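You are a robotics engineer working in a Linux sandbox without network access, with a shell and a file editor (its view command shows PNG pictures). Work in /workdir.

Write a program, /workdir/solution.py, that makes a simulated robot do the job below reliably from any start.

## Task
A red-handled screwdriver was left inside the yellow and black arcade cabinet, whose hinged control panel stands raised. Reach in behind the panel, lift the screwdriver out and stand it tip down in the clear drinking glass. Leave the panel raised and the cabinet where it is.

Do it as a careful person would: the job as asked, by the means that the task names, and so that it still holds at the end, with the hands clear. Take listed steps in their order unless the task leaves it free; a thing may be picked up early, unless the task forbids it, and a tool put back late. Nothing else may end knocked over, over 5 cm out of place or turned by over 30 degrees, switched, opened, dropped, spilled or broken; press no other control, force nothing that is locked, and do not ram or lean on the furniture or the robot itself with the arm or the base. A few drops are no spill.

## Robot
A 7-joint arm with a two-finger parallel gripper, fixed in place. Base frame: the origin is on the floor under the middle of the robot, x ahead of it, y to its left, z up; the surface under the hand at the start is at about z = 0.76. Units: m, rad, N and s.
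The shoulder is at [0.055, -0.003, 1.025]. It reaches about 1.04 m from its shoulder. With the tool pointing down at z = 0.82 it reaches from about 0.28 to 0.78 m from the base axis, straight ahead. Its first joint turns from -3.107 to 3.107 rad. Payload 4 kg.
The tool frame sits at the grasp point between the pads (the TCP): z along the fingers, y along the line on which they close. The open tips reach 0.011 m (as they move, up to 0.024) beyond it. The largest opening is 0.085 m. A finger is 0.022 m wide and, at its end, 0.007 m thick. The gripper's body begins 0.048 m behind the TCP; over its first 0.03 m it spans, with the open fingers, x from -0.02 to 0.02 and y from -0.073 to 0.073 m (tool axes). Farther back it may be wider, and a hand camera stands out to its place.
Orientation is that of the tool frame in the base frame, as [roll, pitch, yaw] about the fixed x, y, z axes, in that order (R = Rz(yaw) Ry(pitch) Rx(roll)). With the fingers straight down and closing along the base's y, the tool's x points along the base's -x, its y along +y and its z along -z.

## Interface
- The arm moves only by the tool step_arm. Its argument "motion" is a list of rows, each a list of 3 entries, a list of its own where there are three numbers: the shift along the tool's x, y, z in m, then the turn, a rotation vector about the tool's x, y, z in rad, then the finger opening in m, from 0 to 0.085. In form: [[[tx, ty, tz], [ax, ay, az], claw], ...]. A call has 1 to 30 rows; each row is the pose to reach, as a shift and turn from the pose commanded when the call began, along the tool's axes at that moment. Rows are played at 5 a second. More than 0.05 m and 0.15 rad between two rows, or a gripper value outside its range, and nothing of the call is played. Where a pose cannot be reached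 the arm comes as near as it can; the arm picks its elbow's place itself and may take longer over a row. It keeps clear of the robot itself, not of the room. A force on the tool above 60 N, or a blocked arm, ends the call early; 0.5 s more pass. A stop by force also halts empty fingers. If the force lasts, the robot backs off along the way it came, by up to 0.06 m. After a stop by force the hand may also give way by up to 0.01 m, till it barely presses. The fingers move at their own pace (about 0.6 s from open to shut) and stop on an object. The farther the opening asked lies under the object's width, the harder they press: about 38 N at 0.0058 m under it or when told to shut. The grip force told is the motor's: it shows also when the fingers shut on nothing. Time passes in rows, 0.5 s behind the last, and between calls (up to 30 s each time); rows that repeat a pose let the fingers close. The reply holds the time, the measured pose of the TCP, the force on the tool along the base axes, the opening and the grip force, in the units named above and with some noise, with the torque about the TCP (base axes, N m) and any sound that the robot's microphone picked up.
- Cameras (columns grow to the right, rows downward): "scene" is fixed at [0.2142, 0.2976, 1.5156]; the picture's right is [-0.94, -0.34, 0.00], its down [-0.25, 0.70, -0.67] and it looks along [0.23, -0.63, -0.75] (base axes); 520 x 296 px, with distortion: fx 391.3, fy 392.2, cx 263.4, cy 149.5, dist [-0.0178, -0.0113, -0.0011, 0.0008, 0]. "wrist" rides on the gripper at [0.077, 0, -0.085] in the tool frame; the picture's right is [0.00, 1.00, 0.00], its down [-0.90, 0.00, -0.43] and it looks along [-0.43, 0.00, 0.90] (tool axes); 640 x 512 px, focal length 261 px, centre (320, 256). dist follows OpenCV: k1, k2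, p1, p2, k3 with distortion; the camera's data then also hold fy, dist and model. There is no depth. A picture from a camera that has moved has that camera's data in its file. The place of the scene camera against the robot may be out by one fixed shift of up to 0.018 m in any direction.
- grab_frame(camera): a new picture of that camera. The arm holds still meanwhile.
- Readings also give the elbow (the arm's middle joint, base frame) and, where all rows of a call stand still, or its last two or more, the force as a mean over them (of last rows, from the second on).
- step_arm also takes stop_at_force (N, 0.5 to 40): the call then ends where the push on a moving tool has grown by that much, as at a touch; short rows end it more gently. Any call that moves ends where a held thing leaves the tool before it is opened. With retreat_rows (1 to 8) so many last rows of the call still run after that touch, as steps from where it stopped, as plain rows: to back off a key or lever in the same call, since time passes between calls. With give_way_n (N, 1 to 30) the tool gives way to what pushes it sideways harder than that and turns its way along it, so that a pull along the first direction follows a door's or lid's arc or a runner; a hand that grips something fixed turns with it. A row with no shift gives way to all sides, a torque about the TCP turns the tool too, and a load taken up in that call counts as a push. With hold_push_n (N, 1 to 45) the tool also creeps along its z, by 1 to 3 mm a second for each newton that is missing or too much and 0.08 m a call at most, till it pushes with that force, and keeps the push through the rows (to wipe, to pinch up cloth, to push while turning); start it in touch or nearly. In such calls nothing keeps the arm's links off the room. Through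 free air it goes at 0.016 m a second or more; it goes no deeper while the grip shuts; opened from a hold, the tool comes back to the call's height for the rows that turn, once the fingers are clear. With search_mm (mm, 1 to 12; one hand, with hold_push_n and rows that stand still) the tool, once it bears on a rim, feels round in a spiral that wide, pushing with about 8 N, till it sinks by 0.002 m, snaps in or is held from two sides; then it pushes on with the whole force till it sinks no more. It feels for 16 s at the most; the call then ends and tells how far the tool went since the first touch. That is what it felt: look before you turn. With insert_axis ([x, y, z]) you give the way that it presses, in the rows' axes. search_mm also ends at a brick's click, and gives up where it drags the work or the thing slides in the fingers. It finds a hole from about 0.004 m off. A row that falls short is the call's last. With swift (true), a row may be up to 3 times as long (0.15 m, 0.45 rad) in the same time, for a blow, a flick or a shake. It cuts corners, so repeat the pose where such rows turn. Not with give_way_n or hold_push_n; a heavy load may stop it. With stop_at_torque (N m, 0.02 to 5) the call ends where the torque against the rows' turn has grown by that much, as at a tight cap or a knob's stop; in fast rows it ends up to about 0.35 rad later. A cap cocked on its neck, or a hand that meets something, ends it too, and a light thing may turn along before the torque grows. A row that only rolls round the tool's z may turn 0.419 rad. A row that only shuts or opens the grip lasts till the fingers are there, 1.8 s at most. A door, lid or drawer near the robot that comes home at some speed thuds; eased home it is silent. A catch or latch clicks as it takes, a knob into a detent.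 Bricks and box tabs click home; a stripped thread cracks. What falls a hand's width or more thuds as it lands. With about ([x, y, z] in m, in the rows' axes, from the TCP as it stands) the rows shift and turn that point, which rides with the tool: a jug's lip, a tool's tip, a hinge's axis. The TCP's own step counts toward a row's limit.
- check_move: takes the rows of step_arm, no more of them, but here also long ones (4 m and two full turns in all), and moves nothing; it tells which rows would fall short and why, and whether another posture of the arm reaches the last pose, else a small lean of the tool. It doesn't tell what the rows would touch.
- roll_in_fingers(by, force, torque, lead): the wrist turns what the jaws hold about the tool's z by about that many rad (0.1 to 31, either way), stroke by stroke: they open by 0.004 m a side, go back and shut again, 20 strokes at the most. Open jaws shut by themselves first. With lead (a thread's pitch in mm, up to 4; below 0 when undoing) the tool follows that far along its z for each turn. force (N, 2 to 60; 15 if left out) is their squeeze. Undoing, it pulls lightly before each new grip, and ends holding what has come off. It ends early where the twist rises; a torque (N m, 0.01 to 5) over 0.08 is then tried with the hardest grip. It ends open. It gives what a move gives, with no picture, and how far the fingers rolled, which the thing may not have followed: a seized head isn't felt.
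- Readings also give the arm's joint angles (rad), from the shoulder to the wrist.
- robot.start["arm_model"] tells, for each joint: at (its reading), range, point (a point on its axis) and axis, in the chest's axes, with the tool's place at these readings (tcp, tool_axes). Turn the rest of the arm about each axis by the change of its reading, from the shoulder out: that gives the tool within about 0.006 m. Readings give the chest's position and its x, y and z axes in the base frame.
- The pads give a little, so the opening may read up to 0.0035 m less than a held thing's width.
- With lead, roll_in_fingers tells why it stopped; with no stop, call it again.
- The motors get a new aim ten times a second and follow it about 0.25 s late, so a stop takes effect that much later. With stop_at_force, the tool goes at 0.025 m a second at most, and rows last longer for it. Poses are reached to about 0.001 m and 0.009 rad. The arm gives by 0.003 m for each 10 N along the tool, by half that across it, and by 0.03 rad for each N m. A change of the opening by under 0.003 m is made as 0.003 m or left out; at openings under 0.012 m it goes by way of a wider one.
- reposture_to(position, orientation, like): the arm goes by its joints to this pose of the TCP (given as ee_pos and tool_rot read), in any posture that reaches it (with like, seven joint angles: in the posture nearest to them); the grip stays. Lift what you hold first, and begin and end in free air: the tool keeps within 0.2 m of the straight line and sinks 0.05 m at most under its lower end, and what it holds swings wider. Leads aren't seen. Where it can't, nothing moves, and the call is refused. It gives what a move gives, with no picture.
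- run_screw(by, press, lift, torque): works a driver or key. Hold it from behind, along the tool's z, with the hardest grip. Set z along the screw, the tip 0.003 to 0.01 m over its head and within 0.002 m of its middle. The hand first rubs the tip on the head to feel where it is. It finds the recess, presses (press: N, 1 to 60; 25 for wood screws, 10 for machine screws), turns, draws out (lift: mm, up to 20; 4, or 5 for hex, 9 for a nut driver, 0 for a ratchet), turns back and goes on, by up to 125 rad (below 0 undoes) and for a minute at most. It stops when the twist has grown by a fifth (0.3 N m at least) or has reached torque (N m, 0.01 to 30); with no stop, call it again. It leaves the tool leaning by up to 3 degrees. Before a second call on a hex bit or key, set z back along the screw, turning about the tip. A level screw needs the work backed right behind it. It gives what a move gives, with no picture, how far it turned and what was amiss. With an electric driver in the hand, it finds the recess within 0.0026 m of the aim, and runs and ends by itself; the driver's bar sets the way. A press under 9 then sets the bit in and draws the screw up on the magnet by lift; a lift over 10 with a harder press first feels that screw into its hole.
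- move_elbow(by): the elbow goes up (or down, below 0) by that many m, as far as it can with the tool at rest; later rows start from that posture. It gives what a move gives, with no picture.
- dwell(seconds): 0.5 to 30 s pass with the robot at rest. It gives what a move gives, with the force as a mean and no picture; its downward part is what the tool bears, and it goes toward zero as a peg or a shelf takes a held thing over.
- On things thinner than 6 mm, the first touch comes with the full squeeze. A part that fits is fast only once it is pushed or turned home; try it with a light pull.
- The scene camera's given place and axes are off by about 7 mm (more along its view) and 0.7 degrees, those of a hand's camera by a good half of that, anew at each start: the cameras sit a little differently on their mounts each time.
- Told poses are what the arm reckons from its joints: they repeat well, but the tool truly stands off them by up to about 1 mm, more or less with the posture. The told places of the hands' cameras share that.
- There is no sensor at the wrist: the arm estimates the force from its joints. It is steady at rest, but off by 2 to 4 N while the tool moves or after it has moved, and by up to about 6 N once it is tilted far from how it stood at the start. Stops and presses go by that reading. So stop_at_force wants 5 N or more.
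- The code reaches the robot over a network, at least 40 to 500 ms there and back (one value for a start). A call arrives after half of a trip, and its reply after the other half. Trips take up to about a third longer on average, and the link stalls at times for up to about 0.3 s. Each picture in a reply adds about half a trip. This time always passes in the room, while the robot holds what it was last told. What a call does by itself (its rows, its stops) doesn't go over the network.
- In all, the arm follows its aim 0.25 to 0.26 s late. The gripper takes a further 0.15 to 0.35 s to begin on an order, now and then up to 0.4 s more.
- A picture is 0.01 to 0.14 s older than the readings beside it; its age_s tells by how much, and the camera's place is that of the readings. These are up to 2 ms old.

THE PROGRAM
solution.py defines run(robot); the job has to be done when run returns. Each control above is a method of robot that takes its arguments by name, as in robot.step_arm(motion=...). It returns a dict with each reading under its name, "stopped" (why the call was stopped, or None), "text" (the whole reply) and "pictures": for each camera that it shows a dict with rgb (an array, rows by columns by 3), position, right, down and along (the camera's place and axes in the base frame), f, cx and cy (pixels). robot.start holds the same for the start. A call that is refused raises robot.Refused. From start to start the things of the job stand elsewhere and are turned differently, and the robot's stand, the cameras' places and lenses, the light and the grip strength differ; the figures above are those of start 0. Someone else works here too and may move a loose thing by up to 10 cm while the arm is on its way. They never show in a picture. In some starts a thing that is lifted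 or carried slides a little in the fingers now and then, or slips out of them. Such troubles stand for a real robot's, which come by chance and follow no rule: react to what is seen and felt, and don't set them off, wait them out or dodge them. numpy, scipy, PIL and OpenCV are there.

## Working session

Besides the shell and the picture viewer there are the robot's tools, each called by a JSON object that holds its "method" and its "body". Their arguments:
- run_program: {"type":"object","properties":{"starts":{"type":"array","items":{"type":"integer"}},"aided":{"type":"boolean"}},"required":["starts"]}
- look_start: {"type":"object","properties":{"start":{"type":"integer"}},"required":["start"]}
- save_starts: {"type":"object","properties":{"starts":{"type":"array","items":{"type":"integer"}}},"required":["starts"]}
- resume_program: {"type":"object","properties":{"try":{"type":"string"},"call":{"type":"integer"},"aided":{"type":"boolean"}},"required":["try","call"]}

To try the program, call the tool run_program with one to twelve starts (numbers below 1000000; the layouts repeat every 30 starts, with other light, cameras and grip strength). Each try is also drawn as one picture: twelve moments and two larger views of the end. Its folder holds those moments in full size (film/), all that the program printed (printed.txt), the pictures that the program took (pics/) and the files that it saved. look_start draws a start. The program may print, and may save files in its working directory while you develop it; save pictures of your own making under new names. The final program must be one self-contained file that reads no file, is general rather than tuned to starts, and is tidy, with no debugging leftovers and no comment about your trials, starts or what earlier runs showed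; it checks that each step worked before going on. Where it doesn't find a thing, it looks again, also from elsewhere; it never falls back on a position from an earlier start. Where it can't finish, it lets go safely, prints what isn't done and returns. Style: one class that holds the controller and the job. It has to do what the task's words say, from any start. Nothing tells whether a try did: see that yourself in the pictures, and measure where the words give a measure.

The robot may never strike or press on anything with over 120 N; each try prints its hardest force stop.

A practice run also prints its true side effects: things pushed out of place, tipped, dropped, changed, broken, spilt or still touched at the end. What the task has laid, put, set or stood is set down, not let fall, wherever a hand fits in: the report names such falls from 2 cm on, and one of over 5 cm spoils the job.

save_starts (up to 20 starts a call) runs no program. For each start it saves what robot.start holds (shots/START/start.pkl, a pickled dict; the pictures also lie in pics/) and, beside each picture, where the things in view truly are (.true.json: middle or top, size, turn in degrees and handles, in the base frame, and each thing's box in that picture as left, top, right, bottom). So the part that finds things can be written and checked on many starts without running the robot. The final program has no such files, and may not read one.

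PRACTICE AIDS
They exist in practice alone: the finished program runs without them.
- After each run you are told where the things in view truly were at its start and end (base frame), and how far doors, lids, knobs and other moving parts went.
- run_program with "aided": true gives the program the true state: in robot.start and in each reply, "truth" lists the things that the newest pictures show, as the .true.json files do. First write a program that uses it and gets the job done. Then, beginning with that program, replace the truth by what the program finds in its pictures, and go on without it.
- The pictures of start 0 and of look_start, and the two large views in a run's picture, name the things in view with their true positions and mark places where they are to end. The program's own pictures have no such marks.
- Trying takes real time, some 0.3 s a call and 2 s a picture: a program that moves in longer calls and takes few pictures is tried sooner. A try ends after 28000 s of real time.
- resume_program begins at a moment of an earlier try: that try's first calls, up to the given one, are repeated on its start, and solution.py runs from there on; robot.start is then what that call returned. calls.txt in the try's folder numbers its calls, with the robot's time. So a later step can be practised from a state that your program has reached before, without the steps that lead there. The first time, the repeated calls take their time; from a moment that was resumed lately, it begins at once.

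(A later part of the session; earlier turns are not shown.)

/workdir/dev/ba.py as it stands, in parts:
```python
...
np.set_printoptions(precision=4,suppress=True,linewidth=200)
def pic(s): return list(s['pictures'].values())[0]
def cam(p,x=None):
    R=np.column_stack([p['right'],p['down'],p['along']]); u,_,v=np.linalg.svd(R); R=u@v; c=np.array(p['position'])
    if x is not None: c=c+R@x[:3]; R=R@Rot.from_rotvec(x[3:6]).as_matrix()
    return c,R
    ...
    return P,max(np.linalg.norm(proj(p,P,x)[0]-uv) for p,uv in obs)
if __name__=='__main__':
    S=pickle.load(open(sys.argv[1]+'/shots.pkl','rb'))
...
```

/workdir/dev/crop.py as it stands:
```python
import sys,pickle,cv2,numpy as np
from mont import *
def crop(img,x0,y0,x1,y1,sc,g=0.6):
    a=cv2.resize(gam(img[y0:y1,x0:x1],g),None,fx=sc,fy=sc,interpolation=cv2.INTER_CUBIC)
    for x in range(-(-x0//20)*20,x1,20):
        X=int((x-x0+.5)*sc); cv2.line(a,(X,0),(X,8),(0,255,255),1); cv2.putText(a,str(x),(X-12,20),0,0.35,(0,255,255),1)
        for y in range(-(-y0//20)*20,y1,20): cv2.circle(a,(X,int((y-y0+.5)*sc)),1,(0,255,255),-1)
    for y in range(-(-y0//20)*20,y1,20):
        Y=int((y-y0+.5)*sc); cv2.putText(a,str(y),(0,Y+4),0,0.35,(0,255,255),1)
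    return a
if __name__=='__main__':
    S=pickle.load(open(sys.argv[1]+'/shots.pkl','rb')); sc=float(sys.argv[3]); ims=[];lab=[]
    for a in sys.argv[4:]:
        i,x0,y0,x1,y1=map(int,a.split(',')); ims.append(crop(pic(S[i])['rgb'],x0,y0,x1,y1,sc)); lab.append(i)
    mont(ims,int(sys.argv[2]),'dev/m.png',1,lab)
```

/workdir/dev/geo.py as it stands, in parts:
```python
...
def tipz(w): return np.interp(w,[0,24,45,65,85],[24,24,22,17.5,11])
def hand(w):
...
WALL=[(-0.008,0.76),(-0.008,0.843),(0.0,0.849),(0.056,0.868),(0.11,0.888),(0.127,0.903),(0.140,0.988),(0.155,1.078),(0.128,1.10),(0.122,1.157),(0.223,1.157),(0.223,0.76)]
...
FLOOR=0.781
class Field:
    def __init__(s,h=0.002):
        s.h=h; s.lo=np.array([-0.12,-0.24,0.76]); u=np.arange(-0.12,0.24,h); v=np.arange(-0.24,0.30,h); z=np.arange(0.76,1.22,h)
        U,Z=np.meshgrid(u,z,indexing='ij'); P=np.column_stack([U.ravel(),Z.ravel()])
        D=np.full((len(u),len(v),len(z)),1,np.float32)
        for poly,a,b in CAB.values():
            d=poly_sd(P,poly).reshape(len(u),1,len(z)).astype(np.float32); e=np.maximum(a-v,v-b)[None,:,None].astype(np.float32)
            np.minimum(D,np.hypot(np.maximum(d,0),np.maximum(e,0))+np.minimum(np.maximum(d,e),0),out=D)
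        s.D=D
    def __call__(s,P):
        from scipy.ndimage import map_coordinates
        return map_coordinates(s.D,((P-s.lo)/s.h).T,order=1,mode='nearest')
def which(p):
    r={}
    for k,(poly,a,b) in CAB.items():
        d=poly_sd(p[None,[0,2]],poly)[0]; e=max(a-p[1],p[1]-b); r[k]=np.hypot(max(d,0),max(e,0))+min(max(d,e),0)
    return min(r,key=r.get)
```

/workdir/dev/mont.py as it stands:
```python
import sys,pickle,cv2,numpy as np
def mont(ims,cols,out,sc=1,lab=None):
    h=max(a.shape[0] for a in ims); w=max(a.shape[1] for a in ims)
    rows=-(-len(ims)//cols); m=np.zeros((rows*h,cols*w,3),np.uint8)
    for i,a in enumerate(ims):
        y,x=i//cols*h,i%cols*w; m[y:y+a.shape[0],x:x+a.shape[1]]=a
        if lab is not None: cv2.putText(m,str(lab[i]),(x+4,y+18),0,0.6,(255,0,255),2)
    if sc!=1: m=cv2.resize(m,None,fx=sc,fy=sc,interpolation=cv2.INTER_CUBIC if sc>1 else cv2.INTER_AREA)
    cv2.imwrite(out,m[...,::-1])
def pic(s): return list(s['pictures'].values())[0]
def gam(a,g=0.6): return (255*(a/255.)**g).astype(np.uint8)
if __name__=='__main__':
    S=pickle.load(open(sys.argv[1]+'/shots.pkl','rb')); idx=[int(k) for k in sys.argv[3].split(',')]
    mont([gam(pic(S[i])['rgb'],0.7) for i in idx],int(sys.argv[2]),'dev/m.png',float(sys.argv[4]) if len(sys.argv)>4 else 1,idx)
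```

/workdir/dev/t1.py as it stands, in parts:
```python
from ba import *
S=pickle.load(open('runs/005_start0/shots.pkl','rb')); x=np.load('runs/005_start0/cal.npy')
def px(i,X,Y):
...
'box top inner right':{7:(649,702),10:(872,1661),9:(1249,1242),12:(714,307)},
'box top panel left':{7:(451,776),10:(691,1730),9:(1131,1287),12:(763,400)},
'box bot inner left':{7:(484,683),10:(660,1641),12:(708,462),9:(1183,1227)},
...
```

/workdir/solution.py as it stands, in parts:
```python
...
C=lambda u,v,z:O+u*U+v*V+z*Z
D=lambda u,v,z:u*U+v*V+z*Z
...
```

View /workdir/dev/m.png

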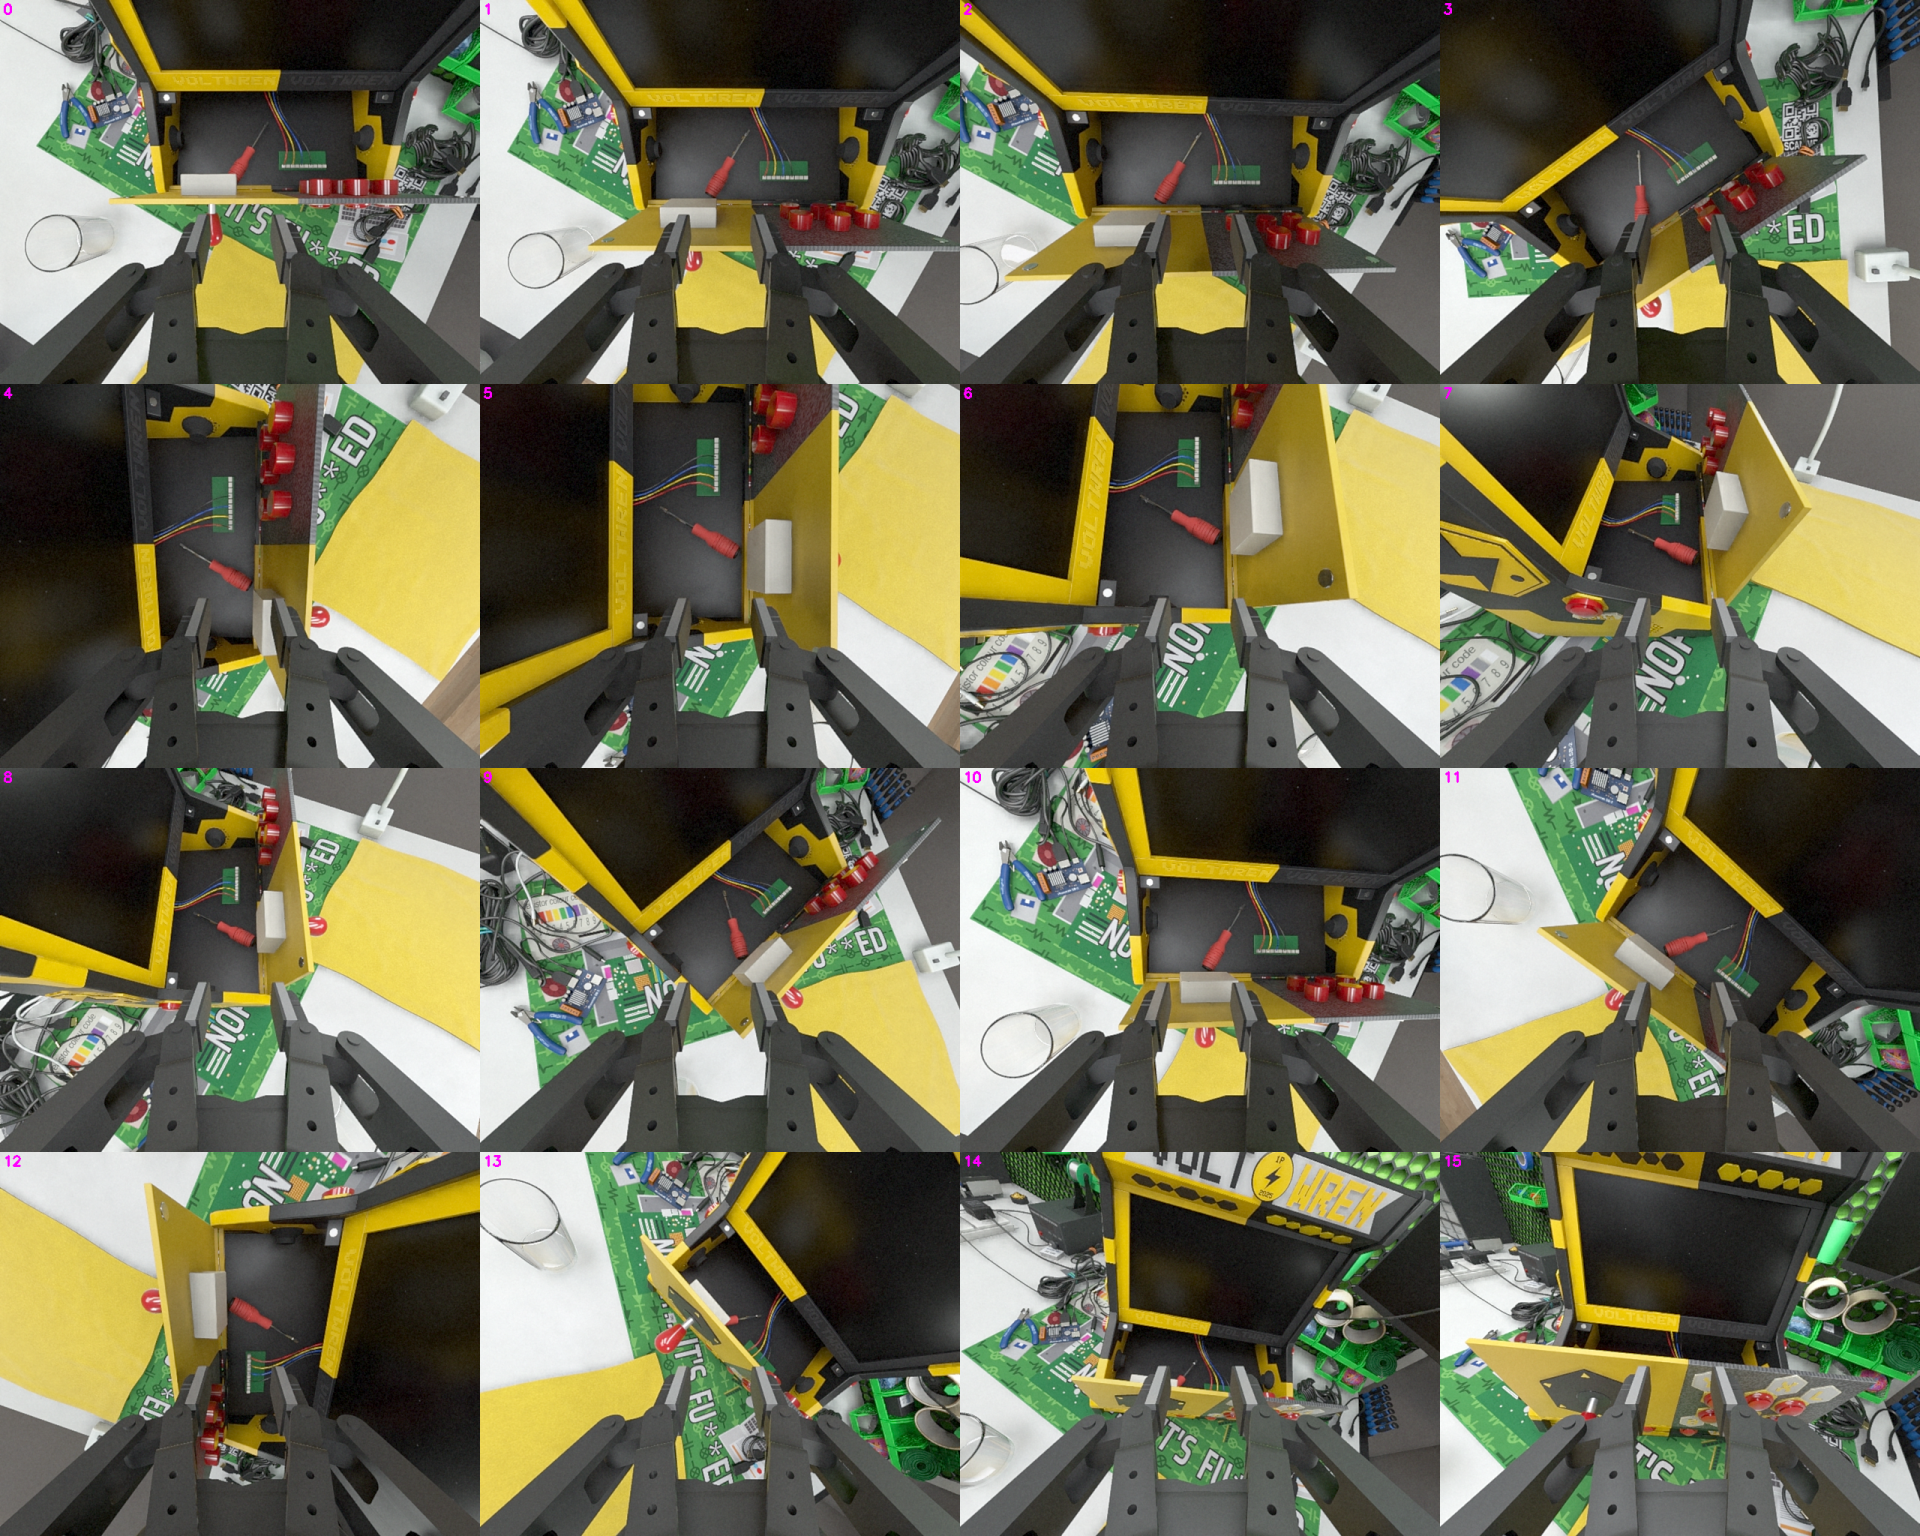

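```bash
cd /workdir; python3 dev/crop.py runs/007_start0 2 3 5,160,40,490,360 6,130,20,540,330 12,170,40,480,330 2,130,110,450,380
```

```text
(no output)
```

View /workdir/dev/m.png

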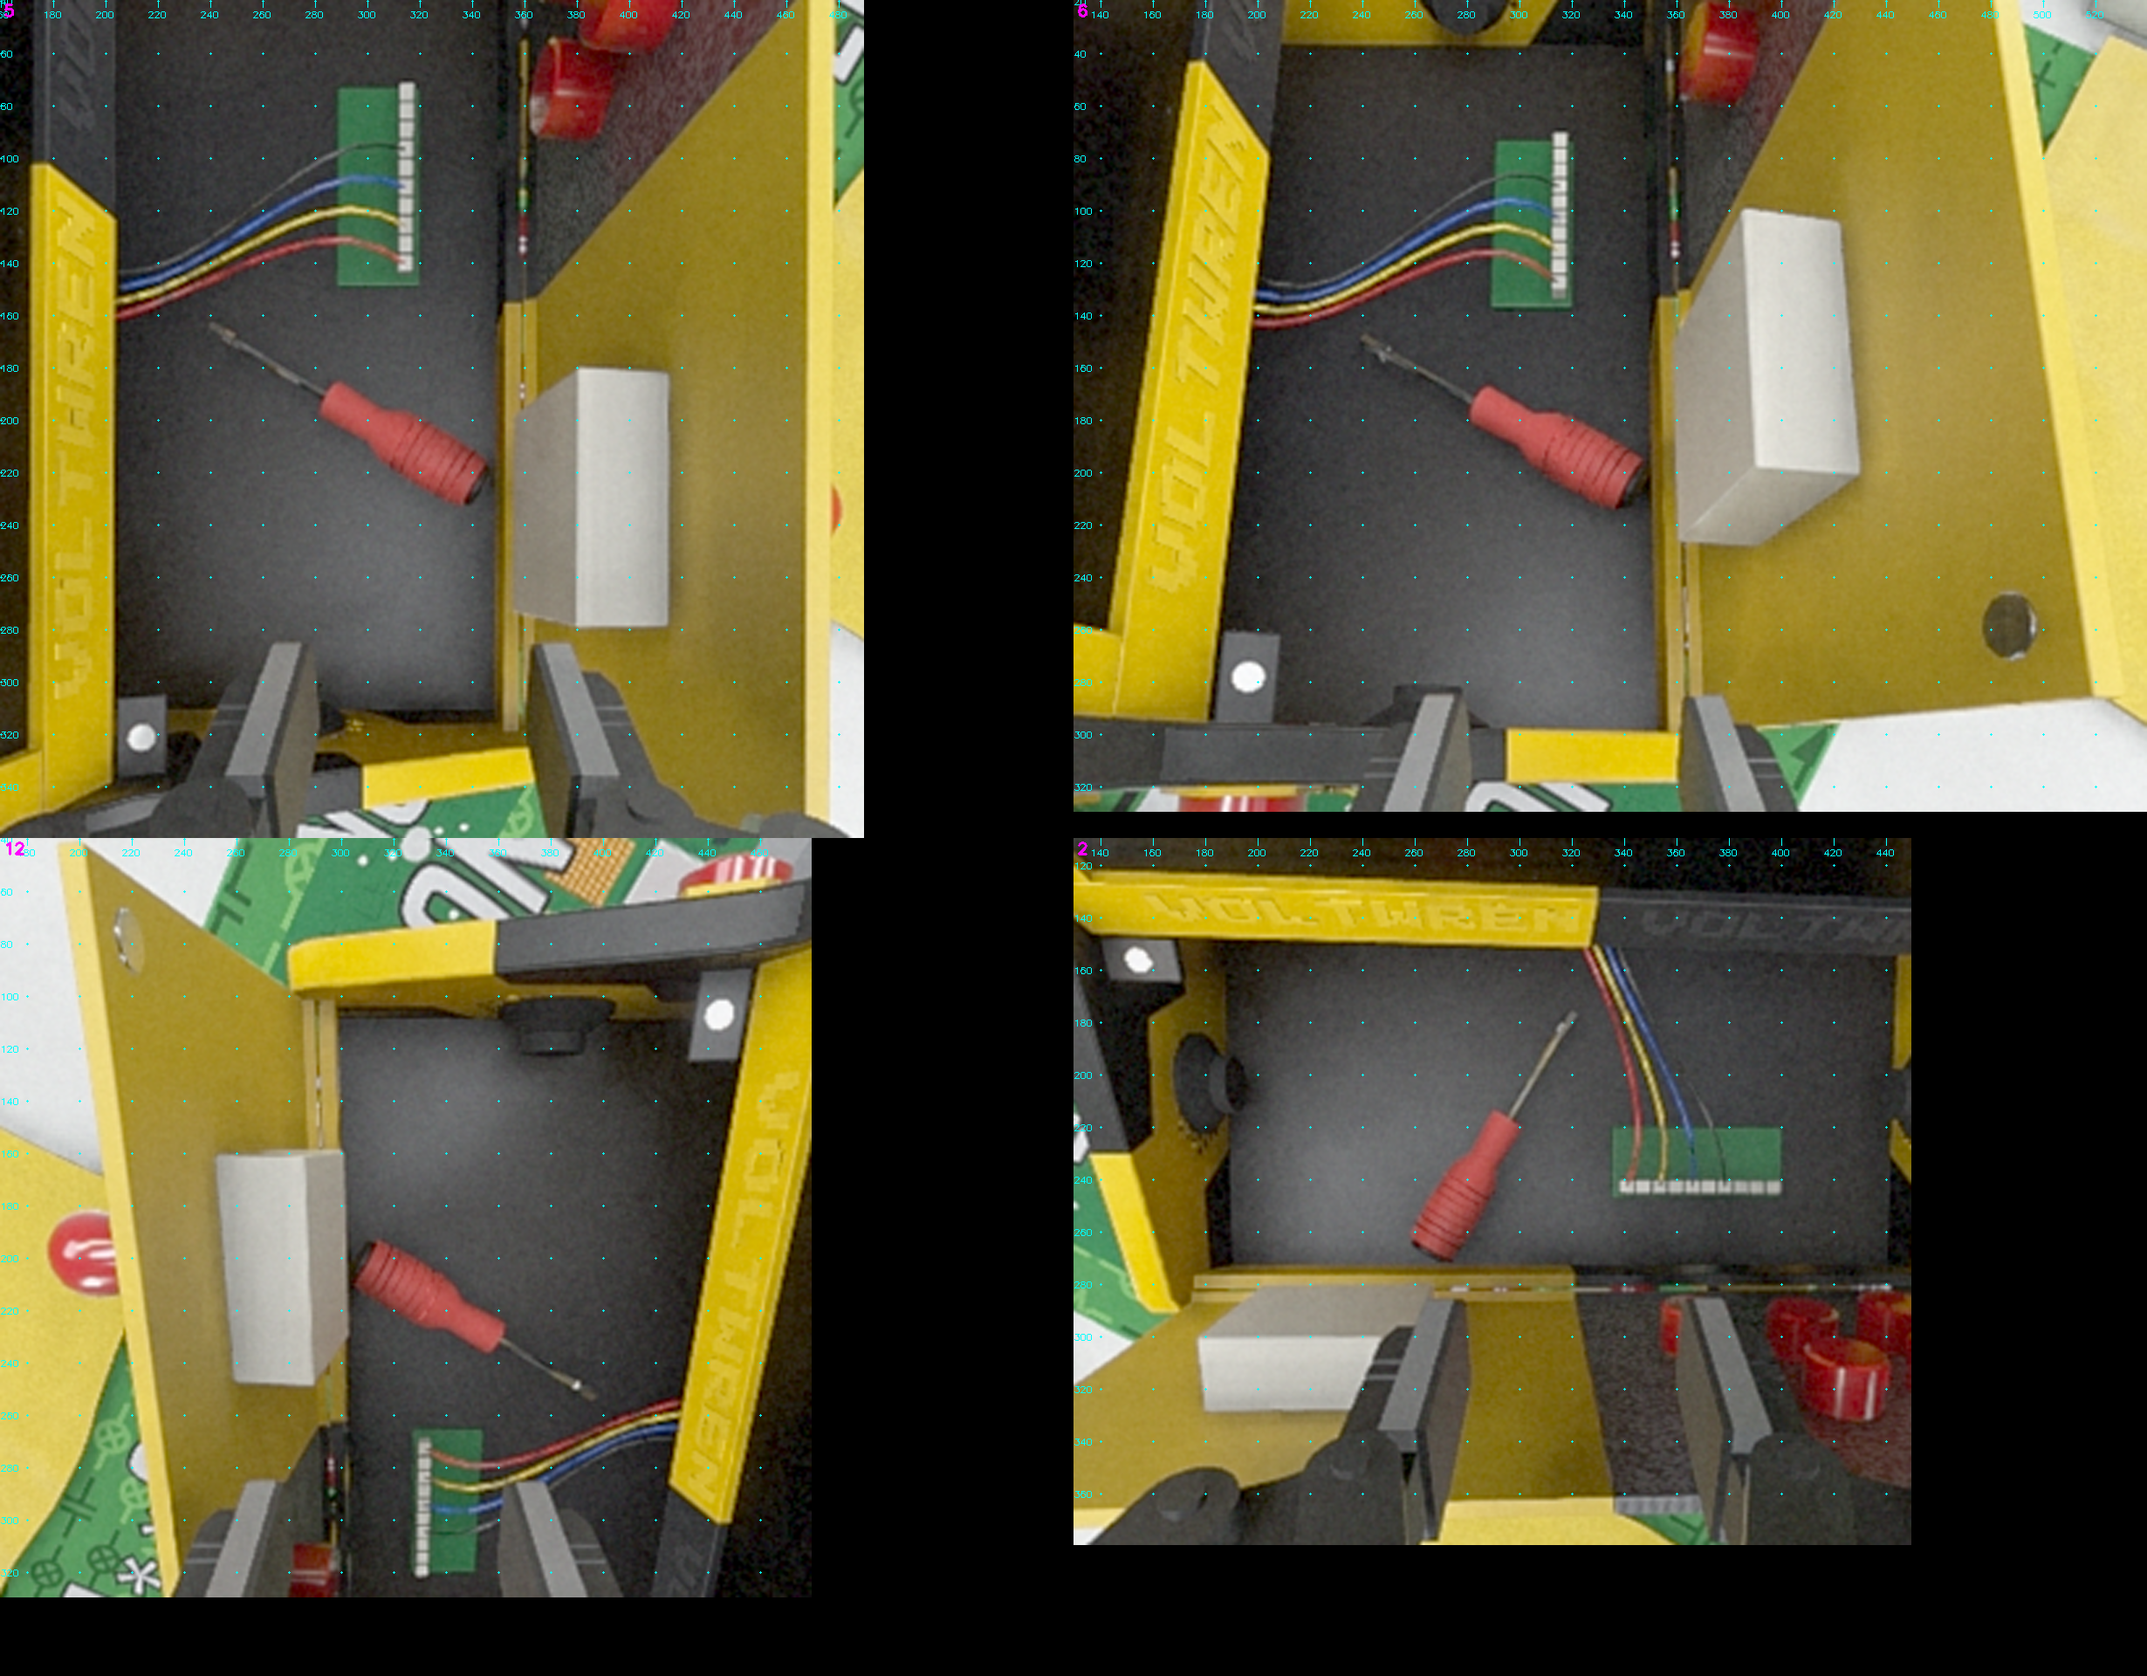

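```bash
cd /workdir; cat > dev/fit1.py <<'E'
from ba import *
from mont import mont,gam
from scipy.ndimage import map_coordinates
S=pickle.load(open('runs/007_start0/shots.pkl','rb'))+[s for s in pickle.load(open('runs/005_start0/shots.pkl','rb')) if 'wrist' in s['pictures']][2:]
O=np.array([0.616,-0.301,0]); B=np.array([[0.866,0.5,0],[-0.5,0.866,0],[0,0,1]])
P0=dict(bbu=.126,bbz=.885,btu=.137,btz=.911,split=0,sv=.147,stu=.162,stz=1.06,wi=.165,wo=.179,ptu=-.027,ptz=.9645,pou=-.0315,poz=.964,pbu=-.001,pbz=.83,pv=.163,
 x1u=-.019,x1z=.92,x2u=.0035,x2z=.923,x3u=.0118,x3z=.877,xl=.115,xr=.055,w1u=.056,w1z=.866,w0u=.002,w0z=.848,fu=.004,fz=.781,wr=-.165,wro=-.179,b2u=.134)
K=list(P0)
def edges(p):
    g=lambda *a:np.array(a,float); p=type('P',(),p)
    pan=lambda t,v:g(p.pbu+t*(p.ptu-p.pbu),v,p.pbz+t*(p.ptz-p.pbz))
    # (from, to, a point on the yellow side)
    return {
 'bezel low':(g(p.bbu,.008,p.bbz),g(p.bbu,.138,p.bbz),g(0,0,1)),
 'bezel up':(g(p.btu,.006,p.btz),g(p.btu,.14,p.btz),g(-1,0,-1)),
 'bezel split':(g(p.bbu,p.split,p.bbz),g(p.b2u,p.split,p.btz),g(0,1,0)),
 'screen left':(g(p.btu,p.sv,p.btz)+.05*(g(p.stu,p.sv,p.stz)-g(p.btu,p.sv,p.btz)),g(p.stu,p.sv,p.stz),g(0,1,0)),
 'panel out':(g(p.pou,.005,p.poz),g(p.pou,.158,p.poz),g(1,0,0)),
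 'panel split':(pan(.05,p.split),pan(.97,p.split),g(0,1,0)),
 'panel left':(pan(.3,p.pv),pan(.97,p.pv),g(0,-1,0)),
 'box root':(g(p.x1u,.06,p.x1z),g(p.x1u,.11,p.x1z),g(-1,0,0)),
 'box left':(g(p.x1u,p.xl,p.x1z),g(p.x2u,p.xl,p.x2z),g(0,1,0)),
 'box right':(g(p.x1u,p.xr,p.x1z),g(p.x2u,p.xr,p.x2z),g(0,-1,0)),
 'lwall out':(g(p.w0u,p.wo,p.w0z),g(p.w1u,p.wo,p.w1z),g(0,-1,0)),
 'lwall end':(g(p.w1u,.167,p.w1z),g(p.w1u,.177,p.w1z),g(-1,0,0)),
 'rwall out':(g(p.w0u,p.wro,p.w0z),g(p.w1u,p.wro,p.w1z),g(0,1,0)),
 'rwall end':(g(p.w1u,-.167,p.w1z),g(p.w1u,-.177,p.w1z),g(-1,0,0)),
 'front':(g(p.fu,.005,p.fz),g(p.fu,.05,p.fz),g(-1,0,0)),
 'box top':(g(p.x2u,.06,p.x2z),g(p.x2u,.11,p.x2z),g(-1,0,0)),
 'box low':(g(p.x3u,.06,p.x3z),g(p.x3u,.11,p.x3z),g(-1,0,0)),
 'panel in':(g(p.ptu,.005,p.ptz),g(p.ptu,.158,p.ptz),g(-1,0,0)),
 'lwall in':(g(p.w0u,p.wi,p.w0z),g(p.w1u,p.wi,p.w1z),g(0,1,0)),
 'rwall in':(g(p.w0u,p.wr,p.w0z),g(p.w1u,p.wr,p.w1z),g(0,-1,0)),
 }
GREY={'box top','box low','panel in','lwall in','rwall in'}
def camera(s,x):
    p=pic(s); c,R=cam(p); 
    R0=frame0(R); c=np.array(s['ee_pos'])+R0@[0.077,0,-0.0855]
    return B@(c+R@x[:3]-O),B@R@Rot.from_rotvec(x[3:6]).as_matrix()
def frame0(R): return R@np.array([[0,1,0],[-.9026,0,-.4305],[-.4305,0,.9026]])
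def pr(cR,P):
    q=(P-cR[0])@cR[1]; return q[:,:2]/q[:,2:]*261.4+[319.5,255.5]
import geo
F=geo.Field()
def visible(c,P):
    d=c-P; L=np.linalg.norm(d,axis=1)[:,None]; t=np.arange(0.012,0.25,0.003)
    Q=P[:,None]+(d/L)[:,None]*t[None,:,None]
    return F(Q.reshape(-1,3)).reshape(len(P),-1).min(1)>0.0003
def measure(x,p,rng):
    M=[]
    for i,s in enumerate(S):
        im=pic(s)['rgb'].astype(np.float32); Y=(im[...,0]+im[...,1])/2-im[...,2]-0.7*abs(im[...,0]-im[...,1]); G=im[...,:2].mean(2); cR=camera(s,x)
        for k,(a,b,side) in edges(p).items():
            n=max(3,int(np.linalg.norm(b-a)/0.004)); t=np.linspace(0.12,0.88,n) if n<15 else np.linspace(0.03,0.97,n); P=a+t[:,None]*(b-a)
            uv=pr(cR,P); e=pr(cR,P+1e-3*(b-a))-uv; e/=np.linalg.norm(e,axis=1)[:,None]; nn=e[:,::-1]*[1,-1]
            nn*=np.sign(((pr(cR,P+1e-3*side)-uv)*nn).sum(1))[:,None]
            ok=visible(cR[0],P)&(uv[:,1]<(278 if i<16 else 295))&(uv>8).all(1)&(uv[:,0]<632)&((P-cR[0])@cR[1][:,2]>0.02)
            o=np.arange(-rng-1,rng+1.01,0.25)
            for j in np.flatnonzero(ok):
                q=uv[j]+o[:,None,None]*nn[j]+np.array([-1,0,1])[None,:,None]*e[j]
                pf=map_coordinates(G if k in GREY else Y,[q[...,1],q[...,0]],order=1).mean(1); g=pf[8:]-pf[:-8]; m=g.argmax()
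                if 0<m<len(g)-1 and g[m]>(18 if k in GREY else 30):
                    w=np.maximum(g-0.6*g[m],0)*(abs(np.arange(len(g))-m)<8); oo=(w*o[4:-4]).sum()/w.sum()
                    M.append((i,k,t[j],uv[j]+oo*nn[j],nn[j]))
    return M
def solve(M,x,p):
    groups={}
    for m in M: groups.setdefault((m[0],m[1]),[]).append(m)
    groups={k:(np.array([m[2] for m in v]),np.array([m[3] for m in v]),np.array([m[4] for m in v])) for k,v in groups.items()}
    def res(y,full=False):
        E=edges(dict(zip(K,y[6:6+len(K)]))); dv=y[6+len(K):].reshape(-1,6); C=[camera(s,y[:6]+dv[i]) for i,s in enumerate(S)]; r={}
        for (i,k),(t,uv,n) in groups.items():
            a,b,_=E[k]; r[i,k]=((pr(C[i],a+t[:,None]*(b-a))-uv)*n).sum(1)/np.sqrt(max(1,len(t)/5))
        if full: return r
        return np.r_[np.concatenate(list(r.values())),(y[6:6+len(K)]-list(P0.values()))/0.02,(dv/[.002,.002,.002,.003,.003,.003]).ravel()]
    y=least_squares(res,np.r_[x,[p[k] for k in K],np.zeros(6*len(S))],loss='soft_l1',f_scale=0.4,x_scale=0.001,max_nfev=15).x
    r=res(y,True)
    print({k:(sum(len(v) for kk,v in r.items() if kk[1]==k),round(float(np.median(abs(np.concatenate([v for kk,v in r.items() if kk[1]==k])))),2)) for k in edges(p) if any(kk[1]==k for kk in r)})
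    return y[:6],dict(zip(K,y[6:6+len(K)])),y[6+len(K):].reshape(-1,6)
if __name__=='__main__':
    x=np.zeros(6);p=dict(P0)
    for rng in (5,3,2.5):
        M=measure(x,p,rng); x,p,dv=solve(M,x,p); print(x,{k:round(float(v),4) for k,v in p.items()})
    print(dv.std(0)); pickle.dump((x,p,dv),open('dev/fit1.pkl','wb'))
E
time python3 dev/fit1.py
```

```text
{'bezel low': (775, 0.05), 'bezel up': (793, 0.1), 'bezel split': (144, 0.12), 'screen left': (491, 0.11), 'panel out': (428, 0.17), 'panel split': (176, 0.08), 'panel left': (148, 0.28), 'box root': (11, 0.07), 'box left': (7, 0.22), 'box right': (1, 0.15), 'lwall out': (193, 0.13), 'lwall end': (50, 0.16), 'rwall out': (100, 0.15), 'rwall end': (31, 0.3), 'front': (68, 1.39), 'box top': (228, 0.13), 'box low': (153, 0.13), 'panel in': (593, 0.07), 'lwall in': (196, 0.1), 'rwall in': (107, 0.22)}
[-0.0001 -0.0002 -0.002   0.0003 -0.0015 -0.0031] {'bbu': 0.1289, 'bbz': 0.8825, 'btu': 0.1359, 'btz': 0.9131, 'split': 0.0003, 'sv': 0.1469, 'stu': 0.158, 'stz': 1.0606, 'wi': 0.1646, 'wo': 0.1786, 'ptu': -0.0257, 'ptz': 0.9646, 'pou': -0.0307, 'poz': 0.9636, 'pbu': -0.0043, 'pbz': 0.8293, 'pv': 0.1642, 'x1u': -0.0214, 'x1z': 0.9193, 'x2u': 0.0042, 'x2z': 0.9246, 'x3u': 0.0121, 'x3z': 0.8747, 'xl': 0.1153, 'xr': 0.0537, 'w1u': 0.0576, 'w1z': 0.8644, 'w0u': 0.0039, 'w0z': 0.8422, 'fu': 0.0062, 'fz': 0.7863, 'wr': -0.1628, 'wro': -0.1772, 'b2u': 0.135}
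{'bezel low': (775, 0.05), 'bezel up': (793, 0.09), 'bezel split': (167, 0.1), 'screen left': (522, 0.09), 'panel out': (434, 0.17), 'panel split': (164, 0.09), 'panel left': (132, 0.34), 'box left': (6, 0.12), 'box right': (2, 0.1), 'lwall out': (205, 0.16), 'lwall end': (51, 0.11), 'rwall out': (165, 0.18), 'rwall end': (45, 0.16), 'front': (54, 0.11), 'box top': (224, 0.11), 'box low': (147, 0.09), 'panel in': (646, 0.05), 'lwall in': (207, 0.09), 'rwall in': (214, 0.11)}
[-0.0004  0.0001 -0.0015  0.0019 -0.0003 -0.0033] {'bbu': 0.1287, 'bbz': 0.8827, 'btu': 0.1356, 'btz': 0.9133, 'split': 0.0005, 'sv': 0.1469, 'stu': 0.1584, 'stz': 1.0605, 'wi': 0.1644, 'wo': 0.1784, 'ptu': -0.0256, 'ptz': 0.9646, 'pou': -0.0306, 'poz': 0.9636, 'pbu': -0.004, 'pbz': 0.8289, 'pv': 0.1634, 'x1u': -0.0187, 'x1z': 0.9192, 'x2u': 0.0042, 'x2z': 0.9247, 'x3u': 0.0121, 'x3z': 0.8758, 'xl': 0.115, 'xr': 0.0538, 'w1u': 0.0574, 'w1z': 0.865, 'w0u': 0.0032, 'w0z': 0.8394, 'fu': 0.0082, 'fz': 0.8216, 'wr': -0.1624, 'wro': -0.1765, 'b2u': 0.1347}
{'bezel low': (775, 0.05), 'bezel up': (793, 0.1), 'bezel split': (167, 0.1), 'screen left': (515, 0.09), 'panel out': (432, 0.16), 'panel split': (162, 0.09), 'panel left': (139, 0.33), 'box left': (7, 0.02), 'lwall out': (212, 0.16), 'lwall end': (51, 0.11), 'rwall out': (146, 0.24), 'rwall end': (42, 0.17), 'front': (88, 0.13), 'box top': (225, 0.1), 'box low': (152, 0.06), 'panel in': (647, 0.05), 'lwall in': (214, 0.1), 'rwall in': (217, 0.13)}
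[-0.0004  0.0001 -0.0015  0.0019 -0.0003 -0.0034] {'bbu': 0.1287, 'bbz': 0.8827, 'btu': 0.1355, 'btz': 0.9133, 'split': 0.0005, 'sv': 0.1469, 'stu': 0.1586, 'stz': 1.0611, 'wi': 0.1645, 'wo': 0.1785, 'ptu': -0.0257, 'ptz': 0.9645, 'pou': -0.0306, 'poz': 0.9636, 'pbu': -0.0042, 'pbz': 0.8305, 'pv': 0.1635, 'x1u': -0.0185, 'x1z': 0.9181, 'x2u': 0.0042, 'x2z': 0.9246, 'x3u': 0.0121, 'x3z': 0.8769, 'xl': 0.1151, 'xr': 0.055, 'w1u': 0.0574, 'w1z': 0.8651, 'w0u': 0.0057, 'w0z': 0.8405, 'fu': 0.0081, 'fz': 0.8216, 'wr': -0.1624, 'wro': -0.1765, 'b2u': 0.1348}
[0.0002 0.0004 0.0006 0.0012 0.0009 0.0006]
real	0m40.434s
user	0m45.550s
sys	0m0.447s
```

```bash
cd /workdir; cat > dev/drv.py <<'E'
from fit1 import *
x,p,dv=pickle.load(open('dev/fit1.pkl','rb'))
rear=np.array([0.0134,0.068,0.7935]); d=np.array([0.866,-0.5,0]); n=np.array([0.5,0.866,0])
ims=[]
for i in (2,4,5,6,7,10,11,12):
    s=np.arange(-0.01,0.145,1/6000);w=np.arange(-0.02,0.02,1/6000); A,W=np.meshgrid(s,w)
    cR=camera(S[i],x+dv[i]); v=cR[0]-rear-0.05*d; m=np.cross(v,d); m/=np.linalg.norm(m)
    uv=pr(cR,rear+A.reshape(-1,1)*d+W.reshape(-1,1)*m).reshape(*A.shape,2).astype(np.float32)
    im=cv2.remap(gam(pic(S[i])['rgb'],0.7),uv[...,0],uv[...,1],cv2.INTER_CUBIC)
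    for a in range(0,145,10):
        for b in (-15,-10,0,10,15): cv2.circle(im,((a+10)*6,(b+20)*6),1,(0,255,255),-1)
        cv2.putText(im,str(a),((a+10)*6-8,12),0,0.4,(0,255,255),1)
    cv2.putText(im,str(m.round(2)),(500,230),0,0.5,(0,255,255),1)
    ims.append(im)
    f=cv2.remap(pic(S[i])['rgb'],uv[...,0],uv[...,1],cv2.INTER_CUBIC).astype(float); r=f[...,0]-f[...,1:].max(2)
    out=[]
    for a in (5,10,15,20,25,30,35,40,45,50,55,60,65,70):
        c=r[:,(a+10)*6-6:(a+10)*6+6].mean(1); k=np.flatnonzero(c>0.45*c.max()); out.append('%.1f/%.1f'%((k[-1]-k[0])/6,(k[-1]+k[0])/12-20))
    print(i,m.round(2),' '.join(out))
mont(ims,2,'dev/m.png',1,(2,4,5,6,7,10,11,12))
E
python3 dev/drv.py
```

```text
2 [0.5  0.86 0.07] 20.5/1.8 21.2/1.6 22.8/1.2 23.2/1.2 23.2/1.1 22.5/0.9 21.8/1.1 21.5/0.8 19.0/0.7 14.5/0.4 13.7/0.3 14.2/0.2 14.5/0.2 14.8/0.2
4 [0.49 0.85 0.17] 20.3/2.3 22.0/2.5 22.7/1.7 23.3/1.8 23.5/1.9 22.7/1.8 22.0/2.0 22.2/1.4 19.7/1.3 15.2/1.1 13.7/0.8 14.3/0.8 14.8/0.8 14.8/0.8
5 [ 0.49  0.86 -0.14] 20.7/0.3 22.2/0.4 22.7/0.2 23.5/0.1 23.7/0.0 23.7/0.0 22.7/-0.2 22.0/-0.3 20.7/-0.2 16.0/-0.2 13.8/-0.1 14.3/-0.2 15.0/-0.3 15.2/-0.4
6 [ 0.46  0.8  -0.37] 30.2/-4.9 22.5/-0.8 23.5/-0.6 23.8/-0.9 24.2/-0.9 23.7/-0.8 23.0/-1.0 21.3/-1.3 21.0/-0.8 16.7/-0.7 13.7/-0.7 14.2/-0.8 14.7/-0.7 14.8/-0.8
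7 [ 0.4   0.7  -0.59] 28.3/-5.8 21.7/-2.3 23.0/-2.2 23.5/-1.8 24.0/-1.7 23.0/-2.0 21.8/-2.2 22.3/-2.2 20.2/-1.9 16.7/-1.5 13.3/-1.3 13.8/-1.2 14.2/-1.2 14.3/-1.3
10 [ 0.49  0.86 -0.15] 21.2/0.6 21.8/0.6 22.8/0.2 23.8/0.2 23.7/0.3 23.2/0.2 23.0/0.3 22.7/0.2 20.7/0.0 16.2/0.1 14.0/0.0 14.5/-0.1 15.0/-0.2 15.5/-0.1
11 [ 0.5   0.86 -0.07] 20.3/1.5 21.5/1.2 22.8/0.8 24.0/0.7 24.0/0.7 23.7/0.8 23.2/0.6 22.7/0.3 20.3/0.3 15.8/0.2 14.0/0.2 14.5/0.1 15.0/0.0 15.3/-0.2
12 [ 0.49  0.86 -0.16] 22.3/0.5 22.2/0.4 23.2/0.4 23.3/0.5 23.5/0.2 23.3/0.2 23.0/0.0 22.8/-0.2 20.7/0.0 16.0/-0.2 14.0/-0.3 14.7/-0.3 15.2/-0.2 15.5/-0.2
```

View /workdir/dev/m.png

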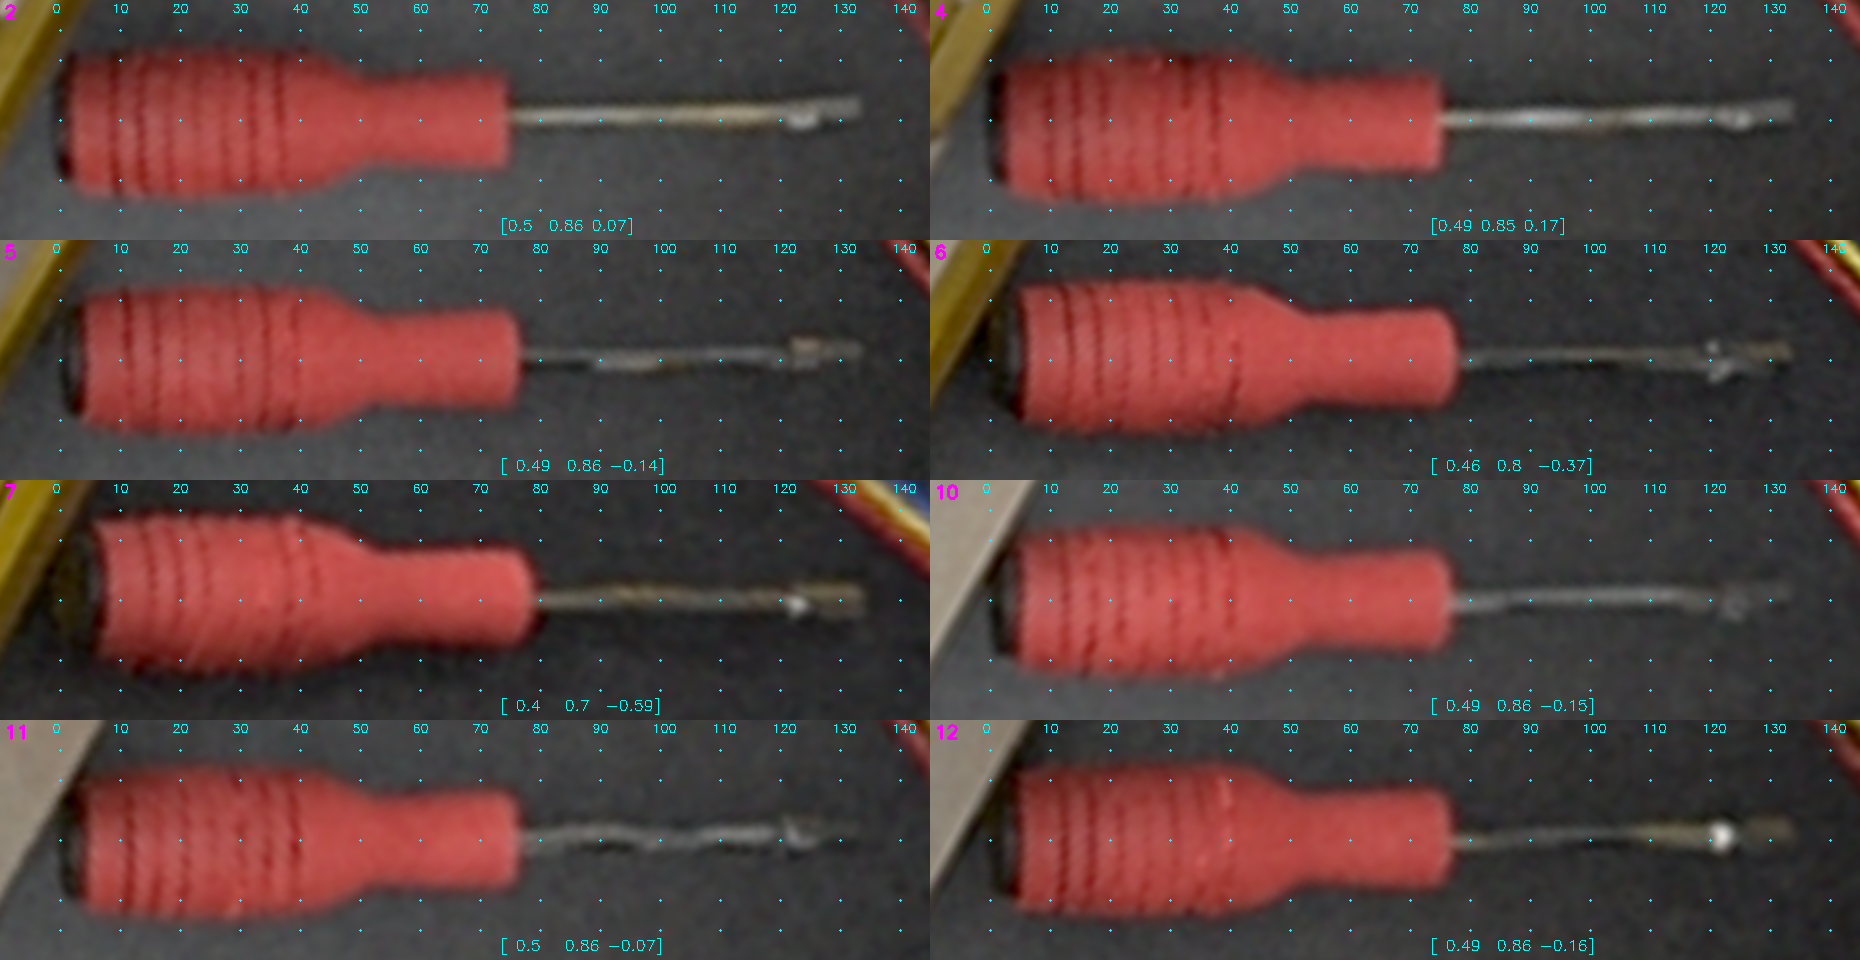

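```bash
cd /workdir/dev; python3 - <<'E'
s=open('geo.py').read()
a=s.index('WALL=');b=s.index('class Field')
s=s[:a]+'''WALL=[(-0.008,0.76),(-0.008,0.836),(0.002,0.843),(0.057,0.866),(0.11,0.888),(0.128,0.903),(0.140,0.988),(0.155,1.078),(0.128,1.10),(0.122,1.157),(0.223,1.157),(0.223,0.76)]
CAB={'panel':([(-0.003,0.822),(-0.0257,0.9645),(-0.0306,0.9636),(-0.008,0.821)],-0.163,0.163),
'front':([(0.008,0.76),(0.008,0.822),(-0.008,0.822),(-0.008,0.76)],-0.165,0.165),
'box':([(0.0042,0.9246),(0.0121,0.8769),(-0.011,0.873),(-0.019,0.921)],0.054,0.1142),
'buttons':([(-0.002,0.934),(0.010,0.862),(-0.008,0.859),(-0.021,0.931)],-0.128,-0.022),
'screen':([(0.1287,0.8827),(0.1335,0.9133),(0.159,1.075),(0.131,1.103),(0.130,1.155),(0.223,1.155),(0.223,0.8827)],-0.165,0.165),
'wl':(WALL,0.1635,0.1775),'wr':(WALL,-0.1775,-0.1635),
'ml':([(0.112,0.874),(0.13,0.882),(0.13,0.86),(0.112,0.86)],0.142,0.165),
'mr':([(0.112,0.874),(0.13,0.882),(0.13,0.86),(0.112,0.86)],-0.165,-0.142),
'sl':([(0.068,0.79),(0.068,0.83),(0.108,0.83),(0.108,0.79)],0.146,0.165),
'sr':([(0.068,0.79),(0.068,0.83),(0.108,0.83),(0.108,0.79)],-0.165,-0.146),
'joy':([(-0.025,0.91),(-0.082,0.903),(-0.078,0.873),(-0.015,0.88)],0.068,0.10),
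}
FLOOR=0.783
'''+s[b:]
open('geo.py','w').write(s)
E
cat > o2.py <<'E'
from geo import *
import sys,time
np.set_printoptions(precision=3,suppress=True,linewidth=200)
F=Field(); rng=np.random.default_rng(0)
rear=np.array([0.014,0.067,0.7965]); d=np.array([0.866,-0.5,-0.04])
SH={'A':(-0.331,0.539),'F':(-0.181,0.798),'H':(-0.542,0.611),'G':(-0.481,0.498)}
def rad(s): return np.interp(s,[0,.004,.022,.03,.04,.045,.051,.076,.0761,.134],[.009,.0105,.0123,.0123,.0115,.0103,.0075,.0078,.0015,.0022])
HC={}
def hnd(w):
    k=round(w,3)
    if k not in HC: HC[k]=hand(k)
    return HC[k]
def pose(s,delta,pitch,roll,gap=0.005):
    R=Rot.from_euler('ZXY',np.radians([-30+delta,roll,-pitch])).as_matrix()@np.diag([1,-1,-1.])
    g=rear+s*d; ss=np.linspace(0,0.134,68); q=(rear+ss[:,None]*d-g)@R; r=rad(ss)
    m=abs(q[:,0])<0.011+r*abs(d@R[:,1]); lo=(q[m,1]-r[m]).min(); hi=(q[m,1]+r[m]).max()
    w=min(0.085,hi-lo+2*gap); g=g+R[:,1]*(hi+lo)/2
    low=min(tipz(w*1000)/1000*R[2,2]-0.011*abs(R[2,0])-(w/2+0.007)*abs(R[2,1]),0.024*R[2,2]-0.011*abs(R[2,0])-(rad(s)+0.007)*abs(R[2,1]))
    t=(FLOOR+0.0015-low-g[2])/R[2,2]
    return g+t*R[:,2],R,w,0.0235+t   # last: how far the tips reach past the axis
def clear(p,R,w):
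    H,N=hnd(w); P=H@R.T+p; D=F(P); i=D.argmin(); return D[i],N[i],P[i]
def reach(p,R,k): return 0.730-np.linalg.norm(p-0.3095*R[:,2]-[*SH[k],1.025])
def score(x,s,k,d0):
    p,R,w,dep=pose(s,*x)
    return min(clear(p,R,w)[0],0.02)+min(0,dep-0.003)*2+min(0,reach(p,R,k))*0.5-max(0,abs(x[0]-d0)-5)*0.001
if __name__=='__main__':
  for k in sys.argv[1]:
    for d0 in (0,-15,-30,-45,180,165,150,135):
      for s in (0.025,0.04,0.055,0.068,0.09):
        X=np.column_stack([d0+rng.uniform(-5,5,300),rng.uniform(-45,45,300),rng.uniform(-40,40,300)]); sc=np.array([score(x,s,k,d0) for x in X])
        best=(-1,)
        for i in np.argsort(-sc)[:4]:
            x,v=X[i],sc[i]
            for j in range(120):
                y=x+rng.normal(size=3)*5*0.975**j; u=score(y,s,k,d0)
                if u>v: x,v=y,u
            if v>best[0]: best=(v,x)
        p,R,w,dep=pose(s,*best[1]); c=clear(p,R,w)
        if best[0]>0.001: print(k,s,'%.4f'%best[0],best[1].round(0),c[1],which(c[2]),'up',-R[:,2],'p',p,'w %.3f dep %.3f'%(w,dep),flush=True)
E
(python3 o2.py A > oA.txt &  python3 o2.py FH > oF.txt; wait); cat oA.txt oF.txt
```

```text
A 0.068 0.0021 [-19.  -1.  11.] link buttons up [-0.132 -0.147  0.98 ] p [0.07  0.03  0.812] w 0.032 dep 0.005
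A 0.09 0.0030 [-16.   9.  17.] rear box up [-0.308 -0.089  0.947] p [0.085 0.02  0.814] w 0.019 dep 0.002
A 0.055 0.0046 [-31.   6.  -2.] link screen up [-0.017  0.109  0.994] p [0.059 0.04  0.81 ] w 0.048 dep 0.008
A 0.068 0.0056 [-31.   2.   8.] link screen up [-0.131 -0.038  0.991] p [0.069 0.031 0.811] w 0.037 dep 0.006
A 0.09 0.0033 [-25.  27.  -3.] rear box up [-0.23   0.402  0.886] p [0.084 0.028 0.811] w 0.033 dep 0.003
A 0.055 0.0020 [-40.  -7.   2.] link screen up [ 0.002 -0.132  0.991] p [0.058 0.036 0.81 ] w 0.057 dep 0.007
A 0.068 0.0026 [-40.  -5.   7.] link screen up [-0.091 -0.128  0.988] p [0.066 0.029 0.811] w 0.047 dep 0.005
A 0.04 0.0019 [151.  -7.  10.] pad front up [0.092 0.189 0.978] p [0.048 0.049 0.812] w 0.046 dep 0.006
A 0.055 0.0054 [153. -12.  11.] cam box up [0.04  0.284 0.958] p [0.06  0.044 0.814] w 0.044 dep 0.004
A 0.068 0.0032 [155. -17.   9.] vis panel up [-0.034  0.327  0.944] p [0.071 0.039 0.813] w 0.036 dep 0.003
A 0.055 0.0020 [140.   9.  -3.] link screen up [ 0.002 -0.161  0.987] p [0.058 0.036 0.811] w 0.057 dep 0.007
A 0.068 0.0026 [140.   2.  -7.] link screen up [-0.093 -0.078  0.993] p [0.066 0.03  0.81 ] w 0.047 dep 0.006
F 0.09 0.0035 [-20.  23.  -3.] cam screen up [-0.215  0.328  0.92 ] p [0.085 0.026 0.812] w 0.028 dep 0.003
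F 0.055 0.0037 [-30.  12.  -6.] rear box up [-0.009  0.232  0.973] p [0.059 0.042 0.812] w 0.048 dep 0.006
F 0.068 0.0047 [-28.  19.  -5.] rear box up [-0.096  0.316  0.944] p [0.07  0.038 0.812] w 0.036 dep 0.004
F 0.09 0.0031 [-26.  28.  -2.] link screen up [-0.232  0.412  0.881] p [0.084 0.028 0.811] w 0.034 dep 0.003
F 0.068 0.0022 [-40.  15.   0.] link panel up [-0.088  0.236  0.968] p [0.065 0.035 0.811] w 0.049 dep 0.006
F 0.04 0.0014 [154.  -8.  12.] cyl screen up [0.095 0.232 0.968] p [0.048 0.05  0.813] w 0.044 dep 0.005
F 0.055 0.0054 [153. -13.  11.] vis panel up [0.041 0.287 0.957] p [0.06  0.044 0.814] w 0.044 dep 0.004
F 0.068 0.0032 [155. -17.   9.] vis panel up [-0.034  0.327  0.944] p [0.071 0.039 0.813] w 0.036 dep 0.003
F 0.068 0.0022 [140. -15.  -0.] link screen up [-0.088  0.235  0.968] p [0.065 0.035 0.811] w 0.049 dep 0.006
H 0.09 0.0032 [-25.  28.  -3.] link screen up [-0.229  0.406  0.885] p [0.084 0.028 0.811] w 0.033 dep 0.003
```

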